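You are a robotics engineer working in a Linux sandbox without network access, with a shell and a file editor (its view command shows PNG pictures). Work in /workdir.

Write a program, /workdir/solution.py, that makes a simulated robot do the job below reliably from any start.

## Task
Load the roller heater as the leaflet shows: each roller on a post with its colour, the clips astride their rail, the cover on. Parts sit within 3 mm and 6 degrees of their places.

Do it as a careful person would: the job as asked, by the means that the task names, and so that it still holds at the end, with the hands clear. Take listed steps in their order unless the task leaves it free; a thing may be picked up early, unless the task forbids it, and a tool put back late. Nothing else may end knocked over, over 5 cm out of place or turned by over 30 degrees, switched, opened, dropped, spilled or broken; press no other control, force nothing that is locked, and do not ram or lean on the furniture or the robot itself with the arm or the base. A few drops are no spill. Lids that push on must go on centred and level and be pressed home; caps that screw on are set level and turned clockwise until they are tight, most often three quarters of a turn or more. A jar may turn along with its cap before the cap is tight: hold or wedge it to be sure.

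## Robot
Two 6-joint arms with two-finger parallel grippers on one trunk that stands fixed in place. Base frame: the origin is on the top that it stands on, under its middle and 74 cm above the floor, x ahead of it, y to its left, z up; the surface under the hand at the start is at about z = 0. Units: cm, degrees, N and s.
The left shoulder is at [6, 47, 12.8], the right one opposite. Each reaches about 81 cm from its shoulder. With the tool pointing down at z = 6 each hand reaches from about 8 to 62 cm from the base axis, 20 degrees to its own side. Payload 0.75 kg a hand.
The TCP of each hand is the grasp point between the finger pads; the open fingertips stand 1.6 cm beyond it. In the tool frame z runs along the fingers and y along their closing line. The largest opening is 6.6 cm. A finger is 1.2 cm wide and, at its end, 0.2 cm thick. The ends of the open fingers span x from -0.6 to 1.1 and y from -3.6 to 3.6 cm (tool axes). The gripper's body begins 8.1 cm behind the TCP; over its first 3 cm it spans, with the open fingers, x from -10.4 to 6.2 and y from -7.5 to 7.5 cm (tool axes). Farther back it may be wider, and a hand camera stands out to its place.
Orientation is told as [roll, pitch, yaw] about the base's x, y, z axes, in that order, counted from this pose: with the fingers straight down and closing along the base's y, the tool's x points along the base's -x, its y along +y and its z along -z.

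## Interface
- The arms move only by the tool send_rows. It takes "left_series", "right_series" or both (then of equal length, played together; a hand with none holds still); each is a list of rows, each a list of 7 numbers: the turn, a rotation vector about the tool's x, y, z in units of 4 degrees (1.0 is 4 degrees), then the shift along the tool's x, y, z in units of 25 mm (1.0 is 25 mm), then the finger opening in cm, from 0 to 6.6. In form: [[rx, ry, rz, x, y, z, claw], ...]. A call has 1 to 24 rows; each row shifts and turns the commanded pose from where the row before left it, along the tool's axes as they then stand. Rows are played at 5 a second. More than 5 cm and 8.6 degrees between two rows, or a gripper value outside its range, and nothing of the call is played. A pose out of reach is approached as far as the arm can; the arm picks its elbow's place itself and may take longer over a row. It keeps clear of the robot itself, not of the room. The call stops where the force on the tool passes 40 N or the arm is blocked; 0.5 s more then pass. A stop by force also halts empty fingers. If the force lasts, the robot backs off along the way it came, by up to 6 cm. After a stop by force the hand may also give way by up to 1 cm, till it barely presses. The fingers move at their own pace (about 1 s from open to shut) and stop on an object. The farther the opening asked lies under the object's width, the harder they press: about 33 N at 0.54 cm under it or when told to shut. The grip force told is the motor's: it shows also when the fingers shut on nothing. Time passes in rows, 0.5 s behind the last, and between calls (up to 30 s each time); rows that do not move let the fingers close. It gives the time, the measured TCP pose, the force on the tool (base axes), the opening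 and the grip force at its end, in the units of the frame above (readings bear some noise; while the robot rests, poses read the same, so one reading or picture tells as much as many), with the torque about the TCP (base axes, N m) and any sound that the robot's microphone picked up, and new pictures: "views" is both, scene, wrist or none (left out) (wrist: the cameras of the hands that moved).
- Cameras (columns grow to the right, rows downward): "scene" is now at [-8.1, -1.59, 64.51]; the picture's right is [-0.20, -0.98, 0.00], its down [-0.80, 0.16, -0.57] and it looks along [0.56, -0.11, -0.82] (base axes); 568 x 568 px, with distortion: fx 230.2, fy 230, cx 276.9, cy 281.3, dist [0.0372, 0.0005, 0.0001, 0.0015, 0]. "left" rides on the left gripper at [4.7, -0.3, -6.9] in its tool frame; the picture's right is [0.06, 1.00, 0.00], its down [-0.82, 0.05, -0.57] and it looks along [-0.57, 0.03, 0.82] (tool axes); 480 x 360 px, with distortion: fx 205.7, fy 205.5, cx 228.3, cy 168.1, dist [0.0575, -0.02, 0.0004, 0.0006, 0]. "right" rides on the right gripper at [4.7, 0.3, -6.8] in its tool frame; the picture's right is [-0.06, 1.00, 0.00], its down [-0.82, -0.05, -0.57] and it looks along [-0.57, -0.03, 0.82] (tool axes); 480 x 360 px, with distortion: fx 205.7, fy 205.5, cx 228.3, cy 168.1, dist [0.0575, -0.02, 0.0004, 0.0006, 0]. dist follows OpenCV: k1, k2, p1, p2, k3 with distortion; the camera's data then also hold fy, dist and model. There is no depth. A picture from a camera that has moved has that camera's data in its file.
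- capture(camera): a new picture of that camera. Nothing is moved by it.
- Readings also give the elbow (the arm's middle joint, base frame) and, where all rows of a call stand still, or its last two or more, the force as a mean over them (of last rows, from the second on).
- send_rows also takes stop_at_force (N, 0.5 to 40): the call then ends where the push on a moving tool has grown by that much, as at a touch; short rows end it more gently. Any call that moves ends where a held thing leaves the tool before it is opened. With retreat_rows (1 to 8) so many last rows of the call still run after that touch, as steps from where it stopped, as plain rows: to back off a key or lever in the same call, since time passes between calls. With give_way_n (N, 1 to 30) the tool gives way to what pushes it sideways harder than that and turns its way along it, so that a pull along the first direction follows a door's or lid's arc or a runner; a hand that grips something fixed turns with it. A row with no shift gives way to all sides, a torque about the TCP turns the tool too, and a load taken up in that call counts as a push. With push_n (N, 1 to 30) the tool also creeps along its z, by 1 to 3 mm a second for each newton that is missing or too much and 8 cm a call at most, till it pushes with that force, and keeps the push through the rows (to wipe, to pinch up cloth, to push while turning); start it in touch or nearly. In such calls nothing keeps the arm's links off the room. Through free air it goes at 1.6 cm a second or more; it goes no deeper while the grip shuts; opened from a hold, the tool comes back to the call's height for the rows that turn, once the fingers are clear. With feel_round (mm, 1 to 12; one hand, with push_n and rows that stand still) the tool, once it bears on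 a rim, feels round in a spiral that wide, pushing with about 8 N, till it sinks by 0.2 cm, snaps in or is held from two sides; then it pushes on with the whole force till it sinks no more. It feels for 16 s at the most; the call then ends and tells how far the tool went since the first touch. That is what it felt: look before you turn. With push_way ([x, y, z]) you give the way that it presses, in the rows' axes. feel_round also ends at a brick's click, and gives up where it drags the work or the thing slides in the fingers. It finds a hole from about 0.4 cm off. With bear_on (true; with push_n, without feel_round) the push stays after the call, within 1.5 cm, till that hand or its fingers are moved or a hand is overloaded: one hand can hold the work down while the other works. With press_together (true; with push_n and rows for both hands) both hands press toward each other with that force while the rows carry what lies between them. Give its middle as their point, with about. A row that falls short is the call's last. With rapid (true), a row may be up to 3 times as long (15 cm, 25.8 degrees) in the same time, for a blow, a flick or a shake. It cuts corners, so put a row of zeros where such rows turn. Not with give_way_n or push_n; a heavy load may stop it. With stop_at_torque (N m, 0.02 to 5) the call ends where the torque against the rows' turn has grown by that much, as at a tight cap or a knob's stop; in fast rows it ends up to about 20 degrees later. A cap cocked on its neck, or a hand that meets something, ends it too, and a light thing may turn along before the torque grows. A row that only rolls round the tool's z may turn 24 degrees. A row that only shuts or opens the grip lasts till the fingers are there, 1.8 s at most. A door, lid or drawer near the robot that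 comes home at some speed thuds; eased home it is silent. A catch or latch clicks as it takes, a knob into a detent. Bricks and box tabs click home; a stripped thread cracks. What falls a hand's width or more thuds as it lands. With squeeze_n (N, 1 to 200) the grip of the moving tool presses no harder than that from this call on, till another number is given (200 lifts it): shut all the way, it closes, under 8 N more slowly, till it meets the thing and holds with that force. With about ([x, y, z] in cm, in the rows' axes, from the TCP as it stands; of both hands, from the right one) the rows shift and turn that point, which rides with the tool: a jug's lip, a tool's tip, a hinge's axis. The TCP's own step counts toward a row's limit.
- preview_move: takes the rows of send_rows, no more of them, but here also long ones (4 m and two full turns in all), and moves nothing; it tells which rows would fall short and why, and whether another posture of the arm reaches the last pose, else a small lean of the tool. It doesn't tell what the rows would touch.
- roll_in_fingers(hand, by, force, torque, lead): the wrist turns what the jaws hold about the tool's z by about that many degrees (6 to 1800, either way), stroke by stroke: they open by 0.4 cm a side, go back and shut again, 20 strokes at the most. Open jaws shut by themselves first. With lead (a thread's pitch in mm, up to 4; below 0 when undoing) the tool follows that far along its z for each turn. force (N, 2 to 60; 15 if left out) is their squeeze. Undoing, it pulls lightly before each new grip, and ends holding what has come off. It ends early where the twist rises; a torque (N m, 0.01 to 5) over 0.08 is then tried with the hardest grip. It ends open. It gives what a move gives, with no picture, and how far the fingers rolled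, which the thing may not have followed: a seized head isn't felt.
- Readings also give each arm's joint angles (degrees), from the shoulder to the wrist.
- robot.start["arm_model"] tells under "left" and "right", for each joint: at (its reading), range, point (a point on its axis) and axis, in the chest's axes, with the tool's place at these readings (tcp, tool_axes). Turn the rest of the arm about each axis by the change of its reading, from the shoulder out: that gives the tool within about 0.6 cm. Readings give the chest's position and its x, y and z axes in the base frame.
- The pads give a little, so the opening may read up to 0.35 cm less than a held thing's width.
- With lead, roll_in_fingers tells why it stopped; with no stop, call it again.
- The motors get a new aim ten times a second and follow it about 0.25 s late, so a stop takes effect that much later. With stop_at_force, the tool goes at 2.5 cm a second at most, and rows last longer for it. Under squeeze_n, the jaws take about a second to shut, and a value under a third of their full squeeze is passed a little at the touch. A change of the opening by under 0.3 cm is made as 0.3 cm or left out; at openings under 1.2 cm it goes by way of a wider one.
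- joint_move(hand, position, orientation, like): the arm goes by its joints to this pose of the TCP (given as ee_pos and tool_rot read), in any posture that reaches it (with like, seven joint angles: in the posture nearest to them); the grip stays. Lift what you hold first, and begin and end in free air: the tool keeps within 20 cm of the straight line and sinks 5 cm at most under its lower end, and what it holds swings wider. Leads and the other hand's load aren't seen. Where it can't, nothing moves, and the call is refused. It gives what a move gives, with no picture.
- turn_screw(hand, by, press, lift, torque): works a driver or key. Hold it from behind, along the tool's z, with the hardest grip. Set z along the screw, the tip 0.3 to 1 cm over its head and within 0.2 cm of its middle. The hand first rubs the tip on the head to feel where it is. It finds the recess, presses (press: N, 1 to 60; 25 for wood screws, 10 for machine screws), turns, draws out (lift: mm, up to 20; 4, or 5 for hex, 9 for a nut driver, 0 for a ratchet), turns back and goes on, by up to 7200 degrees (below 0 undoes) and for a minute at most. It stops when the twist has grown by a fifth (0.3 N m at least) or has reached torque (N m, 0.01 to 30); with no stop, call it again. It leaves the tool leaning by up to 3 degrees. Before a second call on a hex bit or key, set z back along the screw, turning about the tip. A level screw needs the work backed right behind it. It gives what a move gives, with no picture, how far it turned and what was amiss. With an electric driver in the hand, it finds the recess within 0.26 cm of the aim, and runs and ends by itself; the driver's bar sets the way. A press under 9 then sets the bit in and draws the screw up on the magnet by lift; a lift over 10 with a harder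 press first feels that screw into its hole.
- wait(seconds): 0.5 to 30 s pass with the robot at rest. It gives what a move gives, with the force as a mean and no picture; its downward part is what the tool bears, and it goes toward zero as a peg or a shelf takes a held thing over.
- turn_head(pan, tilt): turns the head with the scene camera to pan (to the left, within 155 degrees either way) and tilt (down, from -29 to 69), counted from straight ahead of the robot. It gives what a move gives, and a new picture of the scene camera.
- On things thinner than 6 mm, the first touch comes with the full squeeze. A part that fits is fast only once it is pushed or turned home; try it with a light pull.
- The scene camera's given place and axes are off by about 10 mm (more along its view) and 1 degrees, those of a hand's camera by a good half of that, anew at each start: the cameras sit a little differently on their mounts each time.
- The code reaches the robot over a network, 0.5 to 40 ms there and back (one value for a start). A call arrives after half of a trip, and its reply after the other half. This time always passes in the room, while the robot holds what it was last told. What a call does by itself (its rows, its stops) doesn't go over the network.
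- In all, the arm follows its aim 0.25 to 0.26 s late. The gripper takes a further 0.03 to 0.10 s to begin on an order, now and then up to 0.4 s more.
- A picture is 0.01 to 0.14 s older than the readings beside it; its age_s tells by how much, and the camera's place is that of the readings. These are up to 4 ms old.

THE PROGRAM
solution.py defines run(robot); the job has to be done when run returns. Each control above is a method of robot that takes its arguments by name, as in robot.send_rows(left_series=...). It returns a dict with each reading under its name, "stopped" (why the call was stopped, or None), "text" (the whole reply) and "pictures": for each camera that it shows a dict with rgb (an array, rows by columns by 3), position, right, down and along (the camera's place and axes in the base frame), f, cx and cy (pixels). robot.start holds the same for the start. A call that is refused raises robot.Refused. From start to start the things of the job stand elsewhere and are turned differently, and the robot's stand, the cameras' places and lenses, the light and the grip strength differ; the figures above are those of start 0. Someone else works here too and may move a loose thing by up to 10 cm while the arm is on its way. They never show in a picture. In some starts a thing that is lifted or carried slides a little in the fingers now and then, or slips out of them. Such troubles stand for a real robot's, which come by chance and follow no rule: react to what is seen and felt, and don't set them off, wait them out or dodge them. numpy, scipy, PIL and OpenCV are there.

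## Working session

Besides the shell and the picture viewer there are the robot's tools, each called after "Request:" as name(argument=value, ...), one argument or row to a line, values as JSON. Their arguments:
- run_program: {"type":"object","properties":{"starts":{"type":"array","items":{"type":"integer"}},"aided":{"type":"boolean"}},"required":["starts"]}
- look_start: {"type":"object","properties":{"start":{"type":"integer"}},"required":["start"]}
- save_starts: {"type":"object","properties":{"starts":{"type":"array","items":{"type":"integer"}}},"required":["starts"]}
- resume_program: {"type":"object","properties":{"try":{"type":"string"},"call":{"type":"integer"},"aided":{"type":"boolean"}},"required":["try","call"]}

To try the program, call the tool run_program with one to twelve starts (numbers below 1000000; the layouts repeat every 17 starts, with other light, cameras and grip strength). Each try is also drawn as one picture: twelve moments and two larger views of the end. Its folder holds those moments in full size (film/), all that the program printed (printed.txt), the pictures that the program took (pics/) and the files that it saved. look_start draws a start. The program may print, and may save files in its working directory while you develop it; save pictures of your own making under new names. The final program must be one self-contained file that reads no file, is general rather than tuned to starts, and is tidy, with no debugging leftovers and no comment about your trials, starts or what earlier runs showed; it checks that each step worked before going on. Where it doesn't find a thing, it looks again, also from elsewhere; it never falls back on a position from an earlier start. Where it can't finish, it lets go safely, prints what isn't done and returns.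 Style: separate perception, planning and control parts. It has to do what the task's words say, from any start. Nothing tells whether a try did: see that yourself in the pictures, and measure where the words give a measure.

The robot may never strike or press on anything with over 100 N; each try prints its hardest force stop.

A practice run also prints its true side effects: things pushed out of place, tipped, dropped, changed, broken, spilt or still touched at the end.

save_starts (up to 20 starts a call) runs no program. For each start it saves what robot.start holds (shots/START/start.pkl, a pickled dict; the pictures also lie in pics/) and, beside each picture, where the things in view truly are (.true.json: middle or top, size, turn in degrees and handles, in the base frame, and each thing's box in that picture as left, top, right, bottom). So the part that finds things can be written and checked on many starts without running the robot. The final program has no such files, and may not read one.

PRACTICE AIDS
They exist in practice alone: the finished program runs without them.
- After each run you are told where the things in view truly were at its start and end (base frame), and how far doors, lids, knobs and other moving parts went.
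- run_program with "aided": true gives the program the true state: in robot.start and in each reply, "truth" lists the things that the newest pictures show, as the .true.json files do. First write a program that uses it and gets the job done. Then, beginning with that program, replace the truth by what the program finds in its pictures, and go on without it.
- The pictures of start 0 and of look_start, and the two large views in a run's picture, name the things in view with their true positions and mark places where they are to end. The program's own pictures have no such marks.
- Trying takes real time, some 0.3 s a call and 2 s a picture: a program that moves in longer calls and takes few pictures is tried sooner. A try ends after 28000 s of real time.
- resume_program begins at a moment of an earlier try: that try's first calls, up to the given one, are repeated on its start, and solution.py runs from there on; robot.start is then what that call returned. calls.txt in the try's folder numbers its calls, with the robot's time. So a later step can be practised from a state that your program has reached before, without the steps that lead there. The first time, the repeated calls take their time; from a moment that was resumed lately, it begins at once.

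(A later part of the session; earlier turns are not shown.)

```bash
cd /workdir && cat src/80_arm.py; cat dev/trace.py
```

```text
# =============================================================================
# Control
# =============================================================================

FIRM, SQUEEZE = 26.0, 28.0  # the hardest push and the grip, in newtons


class Setback(Exception):
    """A step did not work; the job takes stock before it goes on."""


def waypoints(start, end):
    """Poses from start to end, each within one row's limits of the one before."""
    change = to_twist(inverse(start) @ end)
    count = int(max(np.degrees(np.linalg.norm(change[:3])) / 8.2, np.linalg.norm(change[3:]) / 4.5)) + 1
    return [start @ from_twist(change * (k + 1) / count) for k in range(count)]


def row(start, end, opening):
    step = to_twist(inverse(start) @ end)
    return np.r_[np.degrees(step[:3]) / 4, step[3:] / 2.5, opening].tolist()


class Arm:
    """Brings one hand to true poses, learning on the way by how much each joint trails its command.

    The bias corrects the sag and the friction that are expected, and is learnt in free air. In
    contact the soft joints serve as springs: thrust is the deflection that gives the push, and
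    strain makes up for the rest of their lag but fades, so that the hand follows a guide.
    For the finest work the other joints are locked, and only the shoulder's lift and the wrist move.
    """

    FINE, COARSE = [1, 3, 4], [0, 2, 5]
    GAIN = np.array([0.7, 0.9, 0.7, 0.7, 0.7, 0.7])
    COMPLIANCE = 32.8 / np.array([80, 250, 250, 45, 45, 10])  # degrees that a joint gives way, per N cm / degree

    def __init__(self, robot, hand):
        self.robot, self.hand, self.opening = robot, hand, FULLY_OPEN
        reading = read_tool_pose(robot.start, hand)
        self.model = HandModel(hand, inverse(reading) @ read_camera_pose(robot.start["pictures"][hand]))
        self.read(robot.start)
        self.goal, self.heading, self.bias, self.drags = self.tool, np.zeros(6), np.zeros((2, 6)), [5.0]
        self.command = forward_kinematics(hand, self.q + self.trail())
        self.unload()

    @property
    def tool(self):
        return self.model.tool(self.q)

    @property
    def load(self):
        """What bears the hand up, beyond the friction that the readings show on the way down."""
        return self.force[2] - np.median(self.drags[-9:])

    def read(self, reply):
        self.reading, self.q = reply, inverse_kinematics(self.hand, read_tool_pose(reply, self.hand))
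        self.width, self.force = reply[self.hand + "_gripper_width"], np.array(reply[self.hand + "_wrist_force"])

    def unload(self):
        self.thrust, self.strain, self.pushes, self.locked = np.zeros(6), np.zeros(6), [0.0], None

    def lock(self, tool, point):
        """Keep the coarse joints as they are in that pose: their jerks would throw the point aside."""
        self.locked = self.model.joints(within_reach(self.model, tool, apply(tool, point)))
        self.heading[self.COARSE] = 0, 0.4, 0

    def slopes(self, point):
        """How that point of the tool moves with a degree of each joint."""
        return np.array([apply(self.model.tool(self.q + step) - self.tool, point) for step in np.eye(6)])

    def attainable(self, goal, point):
        """The goal, leant about that point of the tool where reach is short or joints are locked."""
        target = apply(goal, point)
        if self.locked is None:
            return within_reach(self.model, goal, target)
        q, slopes = self.locked.copy(), self.slopes(point)[self.FINE]
        for _ in range(4):
            q[self.FINE] += np.linalg.solve(slopes.T, target - apply(self.model.tool(q), point))
        return self.model.tool(q)

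    def trail(self):
        """By how much the joints trail through weight and friction."""
        reach = np.linalg.norm(self.goal[:2, 3] - shoulder(self.hand)[:2])
        sag, friction = self.bias + [[0, 0.25 - 0.035 * reach, -0.6, 0, -0.25, 0],
                                     [0.12, 0.42 + 0.014 * reach, 0.5, 0.1, 0.24, 0.15]]
        return sag + self.heading * friction

    def learn(self, lag):
        self.bias = self.bias + lag / 2 * [np.ones(6), self.heading]

    def play(self, commands, **options):
        """Send commanded poses as rows."""
        path = [self.command]
        for command in commands:
            path += waypoints(path[-1], command)
        for first in range(0, len(path) - 1, 24):
            piece = path[first:first + 25]
            rows = [row(start, end, self.opening) for start, end in zip(piece, piece[1:])]
            reply = self.robot.send_rows(**{self.hand + "_series": rows}, **options)
            self.command = piece[-1]
            self.read(reply)
            if reply["stopped"] or "out of reach" in reply["text"]:
                self.resume_from(reply)
        astray = to_twist(inverse(self.command) @ read_tool_pose(reply, self.hand))
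        if np.linalg.norm(astray[:3]) > np.radians(12) or np.linalg.norm(astray[3:]) > 7:
            self.resume_from(reply)
        return reply

    def resume_from(self, reply):
        self.command, self.goal, self.bias = read_tool_pose(reply, self.hand), self.tool, np.zeros((2, 6))
        self.unload()
        raise Setback(f"the {self.hand} arm stopped short: {reply['stopped'] or 'out of reach'}")

    def set_joints(self, command):
        """Send a nearby commanded pose as a joint move, which holds its aim better than a row."""
        q = inverse_kinematics(self.hand, command)
        angles = Rotation.from_matrix(command[:3, :3] @ TOOL_DOWN).as_euler("xyz", degrees=True)
        reply = self.robot.joint_move(hand=self.hand, position=command[:3, 3].tolist(), orientation=angles.tolist(),
                                      like=np.insert(q, 2, 0).tolist())
        self.command = command
        self.read(reply)
        if reply["stopped"]:
            self.resume_from(reply)

    def settle(self):
        """Command the very pose that is read: at the start and after a stop the command is known only roughly."""
        with contextlib.suppress(self.robot.Refused):
            self.set_joints(read_tool_pose(self.reading, self.hand))
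            self.goal = self.tool

    def follow(self, goals, point):
        """Move that point of the tool through true poses. Returns the joints' lag."""
        commands, wanted = [], self.q
        for goal in goals:
            self.goal = self.attainable(goal, point)
            last, wanted = wanted, self.model.joints(self.goal)
            self.heading = np.clip(self.heading + 8 * (wanted - last), -1, 1)
            commands.append(forward_kinematics(self.hand, wanted + self.trail() + self.thrust + self.strain))
        try:
            self.play(commands) if self.locked is None else self.set_joints(commands[-1])
        except self.robot.Refused:
            self.play(commands)
        return self.GAIN * (wanted - self.q)

    def miss(self, goal, point):
        """The shift that would bring that point of the tool to where the goal has it."""
        return apply(goal, point) - apply(self.tool, point)

    def travel(self, goal, point=np.zeros(3)):
        """Swing over to a pose that is clear of everything."""
        self.bias = np.zeros((2, 6))
        self.learn(0.5 * self.follow(swing(self.model, self.goal, self.attainable(goal, point)), point))

    def lower(self, goal, point, within=0.15, way_up=Z):
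        """Come down on the goal through free air, or until the hand meets something. Returns the height left."""
        for _ in range(16):
            height = -self.miss(goal, point)[2]
            if height < within:
                break
            step = min(height, max(0.7, 0.55 * (height - 0.5)))
            lag = self.follow([shifted(goal, (height - step) * way_up)], point)
            if self.load > 6:
                break
            self.learn(lag)
            if height + self.miss(goal, point)[2] > 0.45:
                self.drags.append(self.force[2])
        return -self.miss(goal, point)[2]

    def centre(self, goal, point):
        """Bring that point of the tool exactly over its place at the goal."""
        for _ in range(6):
            miss = self.miss(goal, point)
            if np.linalg.norm(miss[:2]) < 0.04:
                break
            self.learn(self.follow([shifted(goal, -miss[2] * Z)], point))

    def press(self, goal, point, force):
        """Go down toward the goal along a guide, until it takes that force. Returns the height left."""
        slopes = self.slopes(point)[:, 2]
        give = self.COMPLIANCE * slopes
        high, low = (self.model.joints(self.attainable(shifted(goal, rise * Z), point)) for rise in (0.1, 0))
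        for _ in range(40):
            height, push = -self.miss(goal, point)[2], self.pushes[-1]
            if height < 0.12 or push > force or push > 15 and np.linalg.norm(self.force) > 36:
                break
            stride = np.interp(push, (2, 7), (0.7, 0.25)) if self.locked is None else 0.25
            target = shifted(goal, max(height - stride, 0) * Z)
            lag = self.follow([target], point)
            short = -self.miss(target, point)[2]
            self.pushes.append(max(push + 1.2 * short / (slopes @ give), 0))
            self.thrust = -self.pushes[-1] * give
            self.strain = 0.7 * self.strain + lag + self.GAIN * 10 * (high - low) * short
        return -self.miss(goal, point)[2]

    def relax(self):
        """Stop pressing, and stay where the hand has got to."""
        self.goal, self.heading = self.tool, np.zeros(6)
        self.unload()
        self.follow([self.goal], np.zeros(3))

    def rock_up(self, goal, point, axis):
        """Work a tight part up toward the goal by rocking it about that point. Returns the height left.

        A plain pull would lift the light thing that the part sits on.
        """
        rolls = [Rotation.from_rotvec(np.radians(angle) * axis).as_matrix() for angle in (2.5, *5 * (5, 0, -5, 0))]
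        pull = 0.9
        for _ in range(16):
            height = self.miss(goal, point)[2]
            if height < 0:
                break
            pulled = shifted(goal, (pull - height) * Z)
            self.follow([turned_about(pulled, R, apply(pulled, point)) for R in rolls], point)
            left = self.miss(goal, point)[2]
            self.strain += self.GAIN * (self.model.joints(shifted(goal, -left * Z)) - self.q)
            pull = np.clip(pull + 0.2 - (height - left), 0.6, 1.8)
        self.relax()
        return self.miss(goal, point)[2]

    def rise(self, height, point=np.zeros(3)):
        """Go straight up, gently at first, until that point of the tool is at the height."""
        start, self.locked = self.goal, None
        for _ in range(3):
            low = apply(self.tool, point)[2]
            if low > height - 0.5:
                return
            heights = np.r_[low + 0.1, low + 0.35, np.linspace(low, height, int((height - low) / 1.2) + 2)[1:]]
            self.learn(self.follow([shifted(start, rise * Z) for rise in heights - apply(start, point)[2]], point))

    def set_fingers(self, opening):
        self.opening = min(opening, FULLY_OPEN)
        self.play([self.command] * 2, squeeze_n=SQUEEZE)

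    def picture(self):
        return self.play([self.command], views="wrist")["pictures"][self.hand]

    def look(self):
        picture = self.picture()
        return self.model.view(picture, self.q, self.width)




# ---- dev tracing (not part of the final file) ----
import pickle as _pk, traceback as _tb, time as _time
_OUT = []
_CALLS = []
def _log(*a): _OUT.append('%4d ' % len(_CALLS) + ' '.join(str(x) for x in a))
def _r(v, n=2): return '[' + ' '.join('%.*f' % (n, x) for x in np.ravel(v)) + ']'
def _tw(T): x = to_twist(T); return _r(np.degrees(x[:3]), 1) + _r(x[3:])
class _Proxy:
    def __init__(s, r): s._r = r; s.start = r.start; s.Refused = r.Refused; s.last = r.start; s.truth = r.start.get('truth')
    def __getattr__(s, name):
        def call(**kw):
            try: rep = getattr(s._r, name)(**kw)
            except s.Refused as e:
                _log('REFUSED', name, e); _CALLS.append((name, kw, str(e))); raise
            _CALLS.append((name, kw, _strip(rep))); s.last = rep
            if rep.get('pictures') and rep.get('truth'): s.truth = rep['truth']
            if rep.get('stopped'): _log('STOPPED', rep['stopped'])
            return rep
        return call
def _strip(rep):
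    out = {k: v for k, v in rep.items() if k not in ('arm_model',)}
    out['pictures'] = {c: {k: v for k, v in p.items() if k != 'rgb'} for c, p in (rep.get('pictures') or {}).items()}
    return out
def _wrap(owner, name, after=None, before=None):
    f = owner[name] if isinstance(owner, dict) else getattr(owner, name, None)
    if f is None: return
    def g(*a, **k):
        if before: before(*a, **k)
        out = f(*a, **k)
        if after: after(out, *a, **k)
        return out
    if isinstance(owner, dict): owner[name] = g
    else: setattr(owner, name, g)
_FITS = []
def _fitlog(what, fit, guess):
    if fit is None: return _log('   ', what, 'NONE')
    _FITS.append((len(_CALLS), what, fit)) if globals().get('_KEEP') else None
    _log('   ', what, '%d/%d' % (fit.support, fit.expected), 's%.2f' % getattr(fit, 'score', 0), 'at', _r(fit.pose[:3, 3]), 'yaw %.1f tilt %.1f' % (yaw_of(fit.pose), tilt_of(fit.pose)),
         'd', _tw(inverse(guess) @ fit.pose) if guess is not None else '', 'sd', _r(np.sqrt(np.diag(fit.covariance)[3:])))
_depth = [0]
def _nested(name, label):
    f = globals()[name]
    def g(*a, **k):
        _depth[0] += 1
        try: out = f(*a, **k)
        finally: _depth[0] -= 1
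        if not _depth[0]: label(out, *a, **k)
        return out
    globals()[name] = g
_nested('fit_part', lambda o, v, kind, guess, *a, **k: _fitlog('fit ' + kind.name, o, guess))
_nested('find_part', lambda o, v, kind, guess, *a, **k: _fitlog('find ' + kind.name, o, guess))
_nested('find_seated', lambda o, v, kind, guess, *a, **k: _fitlog('fit ' + kind.name, o, guess))
_nested('fit_heater', lambda o, v, l, guess, *a, **k: _fitlog('fit heater', o, guess))
_nested('find_heater', lambda o, v, l, near=None, *a, **k: _fitlog('find heater', o, near))
_nested('find_standing', lambda o, v, kind: o and _log('    standing', kind.name, *[_r(T[:2, 3], 1) + '%.2f' % d for T, d in o]))
_nested('find_held', lambda o, v, kind, tool, grasp, *a: _fitlog('held ' + kind.name, o, tool @ inverse(grasp.tool)))
_nested('find_fallen', lambda o, v, kind, near, *a: _log('    fallen', kind.name, len(v), 'near', _r(near, 1), None if o is None else (_r(apply(o, kind.shape.middle)), 'z', _r(o[:3, 2]), 'x', _r(o[:3, 0]))))
_G = globals()
_wrap(_G, 'calibrate', lambda o, m, *a: _log('CALIB', _r(o[1], 1), [_r(x.offsets, 1) for x in m.values()]))
_wrap(Planner, 'next_move', lambda m, *a, **k: _log('PLAN', m and (m.hand, m.part.kind.name, 'held' if isinstance(m.part, Hold) else _r(m.part.middle, 1), 'grasp', [g is m.grasp for g in m.part.grasps].index(True), 'pitch %.0f' % (180 - tilt_of(m.grasp.tool)), 'slot', m.slot, _r(m.place[:3, 3], 1), 'tilt %.0f' % tilt_of(m.place), 'cost %.1f' % m.cost)))
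_wrap(Arm, 'follow', lambda o, s, goals, point: _log('      go', s.hand[0], _r(apply(s.tool, point)), 'miss', _r(np.degrees(to_twist(s.goal @ inverse(s.tool))[:3]), 1), _r(s.miss(s.goal, point)), 'b%.1f' % (s.bias[0, 1] + s.heading[1] * s.bias[1, 1]), 'P%.1f' % s.pushes[-1] if s.strain.any() else '', 'L' + _r((s.q - s.locked)[s.COARSE]) if s.locked is not None else '', 'F', _r(s.force, 0), 'w', s.width))
_wrap(Arm, 'lower', lambda o, s, goal, point, within=.15, **k: o < within or _log('    lowered', o, 'miss', _r(s.miss(goal, point))))
_wrap(Scout, 'sight_seated', lambda o, s, arm, m: _log('  SITS', m.slot, o is not None and _tw(o)))
_wrap(Arm, 'press', lambda o, s, goal, point, f, **k: _log('    pressed to %.0f N, left %.2f' % (f, o), 'miss', _r(s.miss(goal, point)[:2]), 'push %.0f max %.0f' % (s.pushes[-1], max(s.pushes))))
_wrap(Arm, 'set_fingers', lambda o, s, op, **k: _log('    fingers', op, '->', s.width))
_wrap(Setback, '__init__', lambda o, s, m='': _log('SETBACK', m))
for _n in ('pick', 'seat', 'put_down', 'survey', 'park', 'locate_heater', 'recover', 'examine', 'check_seated'):
    for _c in (Job, Scout): _wrap(_c, _n, before=lambda *a, _n=_n, **k: _log(' ', _n.upper()))
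def print(*a): _log("PRINT", *a) if not str(a[0]).startswith("calls") else __builtins__["print"](*a) if isinstance(__builtins__, dict) else __builtins__.print(*a)
def _restore(job):
    import base64, zlib
    st = _pk.loads(zlib.decompress(base64.b64decode(_STATE)))
    for h, a in job.scout.arms.items():
        for k, v in st[h].items(): setattr(a, k, v)
        for k, v in st[h + 'm'].items(): setattr(a.model, k, v)
    t = job.table; t.heater, t.loaded, t.bare = st['heater'], st['loaded'], st['bare']
    t.loose = [Part(KINDS[k], p, d) for k, p, d in st['loose']]
    if st['hold']:
        k, h, g, o = st['hold']; t.hold = Hold(KINDS[k], h, Grasp(*g), o)
    if st.get('lost'): t.lost = KINDS[st['lost'][0]], st['lost'][1]
    job.scout.out, job.scout.calibrated = st['out'], True
def _prestart(robot):
    if '_STATE' in _G:
        robot.start = dict(robot.start); robot.start['pictures'] = {h: dict(right=X, down=Y, along=Z, position=0 * X) for h in HANDS}
        _wrap(Job, '__init__', lambda o, s, *a: _restore(s))
_run = run
def run(robot):
    p = _Proxy(robot); t0 = _time.process_time(); _prestart(p)
    try: _run(p)
    except Exception:
        _log(_tb.format_exc()); print(_tb.format_exc()[-600:])
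    finally:
        _log('END t', p.last.get('time_s'), 'cpu %.0f' % (_time.process_time() - t0))
        if not globals().get('_KEEP'):
            open('trace.txt', 'w').write('\n'.join(_OUT) + '\n')
            _pk.dump((_strip(robot.start) | {'arm_model': None}, _CALLS), open('calls.pkl', 'wb'))
            print('calls', len(_CALLS), '|', ' | '.join(l.strip()[:90] for l in _OUT if 'SETBACK' in l)[-700:])
_TRUTH = [None]
def _true_rel(job, hold, move):
    T = _TRUTH[0].truth
    if not T: return
    h = [t for t in T if 'heater' in t['name']]
    seat = job.table.heater @ move.place
    c = [t for t in T if 'clip' in t['name'] and np.hypot(*(np.array(t['centre'][:2]) - seat[:2, 3])) < 1.6]
    if h and c:
        H = upright(*h[0]['centre'][:2], 0, h[0]['yaw'])
        _log('    TRUE', 'heater', h[0]['centre'], h[0]['yaw'], 'clip', c[0]['centre'], c[0]['yaw'], 'rel', _r(apply(inverse(H @ move.place), c[0]['centre'])))
_wrap(_Proxy, '__init__', lambda o, s, r: _TRUTH.__setitem__(0, s))
_wrap(Job, 'aim', lambda o, s, arm, hold, place: hold.kind is CLIP and (_log('    AIM foot in seat', _r(-arm.miss(o, hold.foot) @ (s.table.heater @ place)[:3, :3]), 'sidestep', _r(place[:3, 3] - s.unchecked.place[:3, 3])), _true_rel(s, hold, s.unchecked)))
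_wrap(Scout, 'sight_seated', lambda o, s, arm, m: m.part.kind is CLIP and _true_rel(s, None, m))
```

```bash
cd /workdir && cat src/90_job.py
```

```text
FINGERTIP = np.array([0.3, 0.0, 1.75])
SIDESTEPS = (0.0, 0.13, -0.13, 0.25, -0.25)  # along the rail, for each try at a clip
DECK_POINTS = np.array(list(itertools.product(np.arange(-13, 13.1, 0.5), np.arange(-7, 7.1, 0.5), [DECK_TOP])))


class Scout:
    """Moves the cameras about to find the heater and the parts, one hand over the table at a time."""

    def __init__(self, robot, table):
        self.robot, self.table, self.out = robot, table, set(HANDS)
        self.arms = {hand: Arm(robot, hand) for hand in HANDS}
        self.models = {hand: arm.model for hand, arm in self.arms.items()}
        self.calibrated, self.heater_lost = False, False

    def park(self, hand):
        arm = self.arms[hand]
        arm.rise(CARRY, FINGERTIP)
        arm.travel(tool_pose((24, 45 * SIDE[hand], 26)))
        self.out.discard(hand)

    def park_both(self):
        for hand in sorted(self.out):
            self.park(hand)

    def take_turn(self, hand):
        for other in self.out - {hand}:
            self.park(other)
        self.out.add(hand)
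        return self.arms[hand]

    def look(self, arm):
        view = arm.look()
        if self.calibrated:
            self.table.bare |= looks_like_wood(view, CELLS)
        return view

    def look_from(self, hand, tool):
        arm = self.take_turn(hand)
        arm.opening = FULLY_OPEN
        arm.travel(tool)
        return self.look(arm)

    # ---- The heater ----

    def locate_heater(self):
        """Find the heater with the head's camera, the hands out of the way."""
        self.park_both()
        for pan, tilt in ((0, 58), (-20, 52), (20, 52), (0, 45)):
            picture = self.robot.turn_head(pan=pan, tilt=tilt)["pictures"]["scene"]
            fit = find_heater(View(picture, read_camera_pose(picture), SCENE_DOUBT), self.table.loaded)
            if fit:
                self.table.heater = on_table(fit.pose)
                return
        raise Setback("the heater is not to be seen")

    def regain_heater(self):
        """Find the heater with the head's camera, then closely with that of an empty hand."""
        self.locate_heater()
        table = self.table
        for hand in (hand for hand in HANDS if not table.hold or hand != table.hold.hand):
            for tool in heater_vantages(self.models[hand], table.heater, 3):
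                fit = find_heater(self.look_from(hand, tool), table.loaded, table.heater, 5, 15)
                if fit:
                    table.heater, self.heater_lost = on_table(fit.pose), False
                    return
        raise Setback("the hands' cameras did not find the heater")

    def calibrate(self):
        """Learn where the cameras sit and how far the joints' readings are off, from views of the heater."""
        table, sightings = self.table, []
        self.locate_heater()
        for hand, arm in self.arms.items():
            arm.model.reset()
            arm.goal = arm.tool
            arm.settle()
            if not arm.model.fit_mount(self.robot.start["pictures"][hand], self.robot.start[hand + "_gripper_width"]):
                arm.model.fit_mount(arm.picture(), arm.width)
        for hand in HANDS:
            for tool in heater_vantages(self.models[hand], table.heater, 6):
                fit = find_heater(self.look_from(hand, tool), table.loaded, table.heater, 7, 15)
                if fit:
                    sightings.append((hand, self.arms[hand].q, fit))
        if min(sum(hand == sighting[0] for sighting in sightings) for hand in HANDS) < 4:
            raise Setback("the hands' cameras did not find the heater")
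        table.heater, misses = calibrate(self.models, sightings, table.heater)
        for arm in self.arms.values():
            arm.goal, arm.model.doubt = arm.tool, CAMERA_DOUBT
        if misses.max() > 5:
            raise Setback("the views of the heater disagree")
        self.calibrated = True

    def sight_heater(self, view, loaded):
        """Make sure that the heater still is where it was. Returns its pose as this view has it."""
        table, was = self.table, self.table.heater
        fit = fit_heater(view, loaded, was) or find_heater(view, loaded, was, 12, 35)
        if not fit:
            self.heater_lost = True
            raise Setback("the heater is not where it was")
        table.heater = on_table(fit.pose)
        if apart(table.heater, was) > 1.5:
            raise Setback("the heater has moved")
        return fit.pose

    # ---- The parts ----

    def note_standing(self, view):
        table = self.table
        for kind in table.missing():
            for place, doubt in find_standing(view.without(kind.stuff, table.things()), kind):
                if not table.on_heater(place[:3, 3]):
                    table.note(Part(kind, place, doubt))

    def examine(self, kind, point):
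        """Look from several sides for a part that lies any way up near a point. Returns the views."""
        views = [self.look_from(hand, tool) for hand, tool in stations_round(self.models, point)]
        things = self.table.things(self.table.loose)
        place = find_fallen([view.without(kind.stuff, things) for view in views], kind, point, things)
        if place is not None:
            self.table.note(Part(kind, place))
        for view in views:
            self.note_standing(view)
        return views

    def best_lead(self, views, examined):
        """The (kind, point) at which most views show a missing part's colour that nothing known explains."""
        table, leads = self.table, []
        for kind, view in itertools.product(table.missing(), views):
            view = view.without(kind.stuff, table.things(table.loose))
            leads += [(kind, point) for floor in (FOOT, AMONG_POSTS) for point in find_stains(view, kind, floor)
                      if table.on_heater(point) == (floor == AMONG_POSTS)
                      and all(np.linalg.norm(point - other) > 2.5 for other in examined)]
        return max(leads, key=lambda lead: sum(np.linalg.norm(lead[1] - point) < 3 for _, point in leads), default=None)

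    def survey(self):
        """Look over the table, first where a part was lost, until every part that is still needed is known."""
        table, examined = self.table, []
        lost, table.lost = table.lost, None
        views = self.examine(*lost) if lost else []
        for stations in ([], *survey_rounds(self.models)):
            for hand, tool in stations:
                if table.missing():
                    views.append(self.look_from(hand, tool))
                    self.note_standing(views[-1])
            for _ in range(3):
                lead = self.best_lead(views[-8:], examined)
                if lead:
                    examined.append(lead[1])
                    self.examine(*lead)

    def sight_part(self, arm, part, radius, swing):
        """Look at a loose part again and make sure that it still is where it was."""
        view, was = self.look(arm), part.place
        fit = find_part(view, part.kind, was, radius, swing, self.table.things())
        if not fit:
            self.table.lose(part.kind, was)
            self.note_standing(view)
            raise Setback(f"a {part.kind.name} is not where it was")
        part.seen_at(right_way_up([view], part.kind, fit.pose, 0.6))
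        if apart(part.place, was) > 1.0 or part.place[:3, 2] @ was[:3, 2] < 0.9:
            raise Setback(f"a {part.kind.name} has moved")

    def sight_hold(self, arm, hold):
        """Look at the part in the hand. Returns the view with that part masked, or None if it isn't recognised."""
        view, was, kind = self.look(arm), hold.grasp, hold.kind
        if arm.width < 0.4:
            raise Setback(f"the {kind.name} has slipped out of the hand")
        fit = find_held(view, kind, arm.tool, was, self.table.things())
        if not fit or abs(arm.width - was.width) > 0.4:
            hold.held_by(was._replace(makeshift=True))
            return None
        hold.held_by(was._replace(tool=inverse(fit.pose) @ arm.tool))
        if differ(hold.grasp.tool, was.tool, 0.8, 8):
            raise Setback(f"the {kind.name} has shifted in the hand")
        view.mask(apply(fit.pose, kind.shape.points[kind.shape.stuff != CLEAR]), convex=True)
        return view

    def sight_seated(self, arm, move):
        """How the part sits in the frame of its seat, or None if it isn't to be seen there."""
        table, kind, view = self.table, move.part.kind, self.look(arm)
        fit = kind is not COVER and fit_heater(view, table.loaded | {move.slot}, table.heater)
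        heater = fit.pose if fit else table.heater
        fit = find_seated(view, kind, heater @ move.place, [(heater_shape(table.loaded), heater)])
        if not fit and kind is not COVER:
            self.sight_heater(view, table.loaded)
        return inverse(heater @ move.place) @ fit.pose if fit else None


class Job:
    """Moves the parts one by one, and takes stock after every step.

    unchecked   the move whose part may be on its seat but has not been seen there yet
    felt        how high over its seat that part was felt to stop
    attempt     the tool pose that the present step is meant to reach
    faults      what is amiss with parts that could not be set right, by slot
    """

    def __init__(self, robot):
        self.robot, self.table = robot, Table()
        self.scout = Scout(robot, self.table)
        self.planner = Planner(self.scout.models, self.table)
        self.unchecked, self.felt, self.attempt = None, np.inf, None
        self.repairs, self.faults = Counter(), {}

    # ---- Picking ----

    def grip(self, arm, kind, grasp, place):
        """Come down on a part and close the fingers on it."""
        if arm.lower(place @ grasp.tool, grasp.pinch, way_up=way_up(place @ grasp.tool)) > 0.6:
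            raise Setback(f"the fingers did not get down to the {kind.name}")
        arm.set_fingers(0.0)
        if abs(arm.width - grasp.width) > 0.4:
            raise Setback(f"the fingers missed the {kind.name}")
        self.table.hold, self.table.lost = Hold(kind, arm.hand, grasp, place), None

    def lift(self, arm, hold):
        place = arm.tool @ hold.place
        arm.rise(aloft(hold.kind, place)[2, 3], hold.foot)

    def pick(self, arm, move):
        part, grasp, kind = move.part, move.grasp, move.part.kind
        tool = self.attempt = part.place @ move.pick_turn @ grasp.tool
        over = kind.span(part.place)[1] + 1.0 - apply(tool, FINGERTIP)[2]
        rise = max(CARRY + 1 - apply(tool, FINGERTIP)[2], over + 2)
        arm.opening = grasp.width + PICK_MARGIN
        if tilt_of(tool) > 150:
            arm.travel(roomy(arm.hand, shifted(tool, tool[:3, 2] * rise / tool[2, 2])), grasp.pinch)
            self.scout.sight_part(arm, part, 2.0, 12)
        hover = shifted(part.place @ move.pick_turn @ grasp.tool, over * way_up(tool))
        arm.travel(shifted(hover, (rise - over) * Z), grasp.pinch)
        arm.lower(hover, grasp.pinch, within=0.4)
        self.scout.sight_part(arm, part, 1.2, 0)
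        self.table.lose(kind, part.place)
        self.grip(arm, kind, grasp, part.place @ move.pick_turn)
        self.lift(arm, self.table.hold)

    # ---- Placing ----

    def let_go(self, arm, margin):
        self.table.hold = None
        arm.set_fingers(arm.width + margin)
        arm.rise(max(CARRY + 1, apply(arm.tool, FINGERTIP)[2] + 4.5), FINGERTIP)

    def put_down(self, arm, hold, place):
        """Put the held part down on the table."""
        self.attempt = place @ hold.grasp.tool
        arm.travel(aloft(hold.kind, place) @ hold.grasp.tool, hold.foot)
        self.scout.sight_hold(arm, hold)
        arm.lower(shifted(place, 0.6 * Z) @ hold.grasp.tool, hold.foot)
        arm.press(shifted(place, -0.6 * Z) @ hold.grasp.tool, hold.foot, 4)
        arm.relax()
        self.table.note(Part(hold.kind, arm.tool @ hold.place))
        self.let_go(arm, PICK_MARGIN)

    def aim(self, arm, hold, place):
        """Look at the held part and at the heater. Returns the tool's pose with the part in that place."""
        view = self.scout.sight_hold(arm, hold)
        if not view:
            raise Setback(f"the {hold.kind.name} is not in the hand as it should be")
        if hold.kind is COVER:
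            view.unveil(apply(self.table.heater, DECK_POINTS))
        return self.scout.sight_heater(view, self.table.loaded) @ place @ hold.grasp.tool

    def come_over(self, arm, hold, place):
        """Bring the held part down to a look's distance over its post, rail or deck. Returns the aim from there."""
        home = self.aim(arm, hold, place)
        if hold.kind is CLIP:
            arm.lock(shifted(home, 1.3 * Z), hold.foot)
        arm.lower(shifted(home, (hold.kind.entry + 1.1) * Z), hold.foot, within=0.4)
        return self.aim(arm, hold, place)

    def touch_down(self, arm, hold, home):
        """Go down the rest of the way. A clip stays where its teeth first meet the rail, so it needs the most care."""
        if hold.kind is CLIP:
            arm.lock(arm.tool, hold.foot)
        for height in (0.6, 0.25):
            arm.lower(shifted(home, (hold.kind.entry + height) * Z), hold.foot, within=0.25)
            if hold.kind is CLIP:
                arm.centre(home, hold.foot)
        if hold.kind is CLIP:
            arm.lower(shifted(home, (CLIP.entry - 0.25) * Z), hold.foot)

    def enter(self, arm, hold, place):
        """Bring the held part from above onto its post, rail or deck. Returns the tool's pose with the part home."""
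        kind = hold.kind
        for _ in range(4):
            home = self.come_over(arm, hold, place)
            if np.linalg.norm(arm.miss(home, hold.foot)[:2]) < 0.3:
                self.touch_down(arm, hold, home)
                if self.press_to(arm, home, max(kind.entry - 0.9, 0.1), kind.resistance) < 0.35:
                    return home
                arm.relax()
            arm.rise(place[2, 3] + kind.entry + 3, hold.foot)
        raise Setback(f"the {kind.name} does not go into its place")

    def press_to(self, arm, home, height, force):
        """Press the held part down to that height over its seat. Returns the height left."""
        return arm.press(shifted(home, height * Z), self.table.hold.foot, min(force, FIRM))

    def press_home(self, arm, home, extra):
        """Press the held part down until it takes that much more force than it took to slide, and let go."""
        self.press_to(arm, home, 0.35, FIRM)
        self.felt = self.press_to(arm, home, -0.8, max(arm.pushes) + extra) - 0.8
        arm.relax()
        self.let_go(arm, RELEASE_MARGIN)

    def seat(self, arm, hold, move):
        seat = self.table.heater @ move.place
        self.attempt = seat @ hold.grasp.tool
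        arm.travel(aloft(hold.kind, seat) @ hold.grasp.tool, hold.foot)
        self.unchecked, self.felt = move, np.inf
        sidestep = SIDESTEPS[self.repairs[move.slot]] if hold.kind is CLIP else 0
        self.press_home(arm, self.enter(arm, hold, move.place @ upright(0, sidestep)), 6)

    def draw_off(self, arm, hold):
        """Take the held clip off the rail again: once its teeth stand on a divider, no push brings it home."""
        clear = shifted(arm.tool, (DECK_TOP + CLIP.entry + 0.6 - apply(arm.tool, hold.foot)[2]) * Z)
        if arm.rock_up(clear, hold.foot, self.table.heater[:3, 0]) > 0.5:
            raise Setback("the clip does not come off its rail")
        self.unchecked = None
        self.lift(arm, hold)

    def check_seated(self, move):
        """See that the part that was put in last sits home, and set it right if it doesn't."""
        arm, table, kind = self.scout.take_turn(move.hand), self.table, move.part.kind
        seat = table.heater @ move.place
        if apart(arm.tool, seat @ move.grasp.tool) > 2 or arm.opening < move.grasp.width:
            arm.opening = move.grasp.width + RELEASE_MARGIN
            arm.travel(shifted(seat @ move.grasp.tool, 6.5 * Z), move.grasp.pinch)
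        sits = self.scout.sight_seated(arm, move)
        if sits is None:
            self.unchecked = None
            table.lose(kind, seat)
            raise Setback(f"the {kind.name} is not on its seat")
        self.faults.pop(move.slot, None)
        high, lean = (0.55, 1.6 * kind.lean) if abs(self.felt) < 0.25 else (0.3, kind.lean)
        if sits[2, 3] > high or tilt_of(sits) > lean:
            self.faults[move.slot] = f"is {sits[2, 3]:.1f} cm high and tilted by {tilt_of(sits):.0f} degrees"
        if move.slot not in self.faults or self.repairs[move.slot] + 1 == len(SIDESTEPS):
            table.loaded, self.unchecked = table.loaded | {move.slot}, None
            return
        self.repairs[move.slot] += 1
        if kind is COVER:
            table.loose, self.unchecked = [Part(kind, seat @ sits)], None
            return
        seat = table.heater @ move.place
        self.grip(arm, kind, move.grasp, shifted(seat, sits[:3, 3] @ seat[:3, :3].T))
        if kind is CLIP:
            self.draw_off(arm, table.hold)
        else:
            self.press_home(arm, seat @ move.grasp.tool, 12)

    # ---- The whole job ----

    def engaged(self, arm, hold):
        """Whether the held part is on its post or rail already."""
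        if not self.unchecked:
            return False
        x, y, z = apply(inverse(self.table.heater @ self.unchecked.place) @ arm.tool, hold.foot)
        return np.hypot(x, y) < 1.0 and z < hold.kind.entry - 0.55

    def recover(self):
        """Find out whether a hand still holds its part, and bring the hands up to where they can move freely."""
        for hand in sorted(self.scout.out):
            arm, hold = self.scout.arms[hand], self.table.hold
            if hold and hold.hand == hand:
                arm.set_fingers(0.0)
                if arm.width < 0.4:
                    self.table.lose(hold.kind, arm.tool @ hold.place, 15)
                elif not self.engaged(arm, hold):
                    self.unchecked = None
                    self.lift(arm, hold)
                    arm.settle()
                    continue
            if arm.opening == 0:
                self.let_go(arm, RELEASE_MARGIN)
            arm.rise(CARRY + 1, FINGERTIP)
            arm.settle()

    def move_a_part(self):
        """Pick up the next part, or place the one that is held."""
        table, move = self.table, self.planner.next_move()
        if not move and not table.hold:
            table.loose = []
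            raise Setback("no hand can bring the next part to its place")
        arm = self.scout.take_turn(move.hand if move else table.hold.hand)
        if not table.hold:
            self.pick(arm, move)
        elif move and move.slot is not None:
            self.seat(arm, table.hold, move)
        else:
            self.put_down(arm, table.hold, move.place if move else table.hold.origin)

    def advance(self):
        """Take the next step."""
        table, scout = self.table, self.scout
        if not scout.calibrated:
            scout.calibrate()
        elif scout.heater_lost:
            scout.regain_heater()
        elif self.unchecked:
            self.check_seated(self.unchecked)
        elif not table.hold and table.missing() and (table.lost or not table.candidates()):
            scout.survey()
            if not table.candidates():
                raise Setback("not found: " + ", ".join(kind.name for kind in table.missing()))
        else:
            self.move_a_part()

    def work(self):
        """Take steps until the heater is loaded or the steps lead nowhere."""
        setbacks, steps, shaken = Counter(), 0, False
        while self.table.open_slots() and steps < 50 and max(setbacks.values(), default=0) < 5:
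            done, steps, self.attempt = len(self.table.loaded), steps + 1, None
            try:
                if shaken:
                    self.recover()
                    shaken = False
                self.advance()
            except (Setback, self.robot.Refused) as setback:
                print(setback)
                setbacks[str(setback)] += 1
                self.table.mishaps += [] if self.attempt is None else [self.attempt]
                shaken = True
            if len(self.table.loaded) > done:
                setbacks, steps = Counter(), 0

    def wind_up(self):
        """Put down what is still held, take the hands clear, and tell what isn't done."""
        for _ in range(4):
            try:
                self.recover()
                hold = self.table.hold
                if hold:
                    self.put_down(self.scout.take_turn(hold.hand), hold, hold.origin)
                self.scout.park_both()
                break
            except (Setback, self.robot.Refused) as setback:
                print(setback)
        for kind, count in self.table.needed().items():
            print(f"not done: {count} x {kind.name} not in place")
        for slot, fault in self.faults.items():
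            print(f"not done: a {SLOTS[slot][0].name} {fault}")


def run(robot):
    job = Job(robot)
    try:
        job.work()
    finally:
        job.wind_up()
```

```bash
cd /workdir && cat tmp/k2.py; ls tmp/clips_*; cat dev/ed.py dev/tx.sh dev/t.sh; ls runs 2>/dev/null | tail -5; ls
```

```text
import sys; sys.path.insert(0,'dev')
from load import *
def getview(d):
    v=View.__new__(View); v.__dict__.update(d); v.rgb=v.rgb.astype(np.float32); v.blind=v.blind.astype(np.float32); v.maps={}; return v
def each():
    for f in sorted(glob.glob('tmp/clips_*.pkl')):
        for what,k,d,a,b,c,(loaded,heater),res in pickle.load(open(f,'rb')):
            yield f[10:-4],what,k,getview(d),a,b,c,[(heater_shape(loaded),heater)],res
s=lambda f: '%3d/%3d %.2f %.2f = %.2f'%(f.support,f.expected,f.share,f.score,f.share+f.score) if f else ' '*24
if __name__=='__main__':
  for run,what,k,v,a,b,c,others,res in each():
    if what=='part':
        if tilt_of(a)>1: continue
        f1=find_part(v,CLIP,a,b,c,others); f2=find_part(v,CLIP,a@upright(0,0,0,90),b,max(c,24),others)
    else:
        g=Grasp(*b); 
        if g.makeshift: continue
        f1=find_held(v,CLIP,a,g,others); f2=find_held(v,CLIP,a,g._replace(tool=upright(0,0,0,90)@g.tool),others)
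    print(run,k,what,b if what=='part' else '   ',s(f1),'|',s(f2),'' if not(f1 and f2) else '%.2f'%(f1.share+f1.score-f2.share-f2.score),flush=True)
tmp/clips_018_start39.pkl
tmp/clips_018_start42.pkl
tmp/clips_018_start44.pkl
tmp/clips_018_start46.pkl
tmp/clips_018_start47.pkl
tmp/clips_024_start56.pkl
tmp/clips_024_start61.pkl
tmp/clips_024_start64.pkl
tmp/clips_024_start65.pkl
tmp/clips_032_start61.pkl
def sub(f,a,b,n=1):
    f='/workdir/'+f; s=open(f).read(); assert s.count(a)>=1,(f,a); s=s.replace(a,b) if n==0 else s.replace(a,b,n); open(f,'w').write(s)
def between(f,a,b,new):
    f='/workdir/'+f; s=open(f).read(); i=s.index(a); j=s.index(b,i) if b else len(s); open(f,'w').write(s[:i]+new+s[j:])
#!/bin/bash
# tx.sh run [grep -E pattern]: compact experiment trace
sed 's/  */ /g; s/ sd \[.*//; s/-0\.0\([] ]\)/0\1/g; s/ 0\.\([0-9]\)/ .\1/g; s/\[0\./[./g; s/-0\./-./g' /workdir/runs/$1/trace.txt | grep -E "${2:-.}" | cut -c1-200
#!/bin/bash
# t.sh run from to
awk -v a=${2:-0} -v b=${3:-99999} '$1>=a && $1<=b' /workdir/runs/$1/trace.txt | sed 's/  */ /g; s/ sd \[.*//; s/-0\.0\([] ]\)/0\1/g; s/ 0\.\([0-9]\)/ .\1/g; s/\[0\./[./g; s/-0\./-./g' | cut -c1-150
028_start61
029_start61
030_start61
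031_start61
032_start61
dev
pics
runs
shots
solution.py
src
start0
tmp
```

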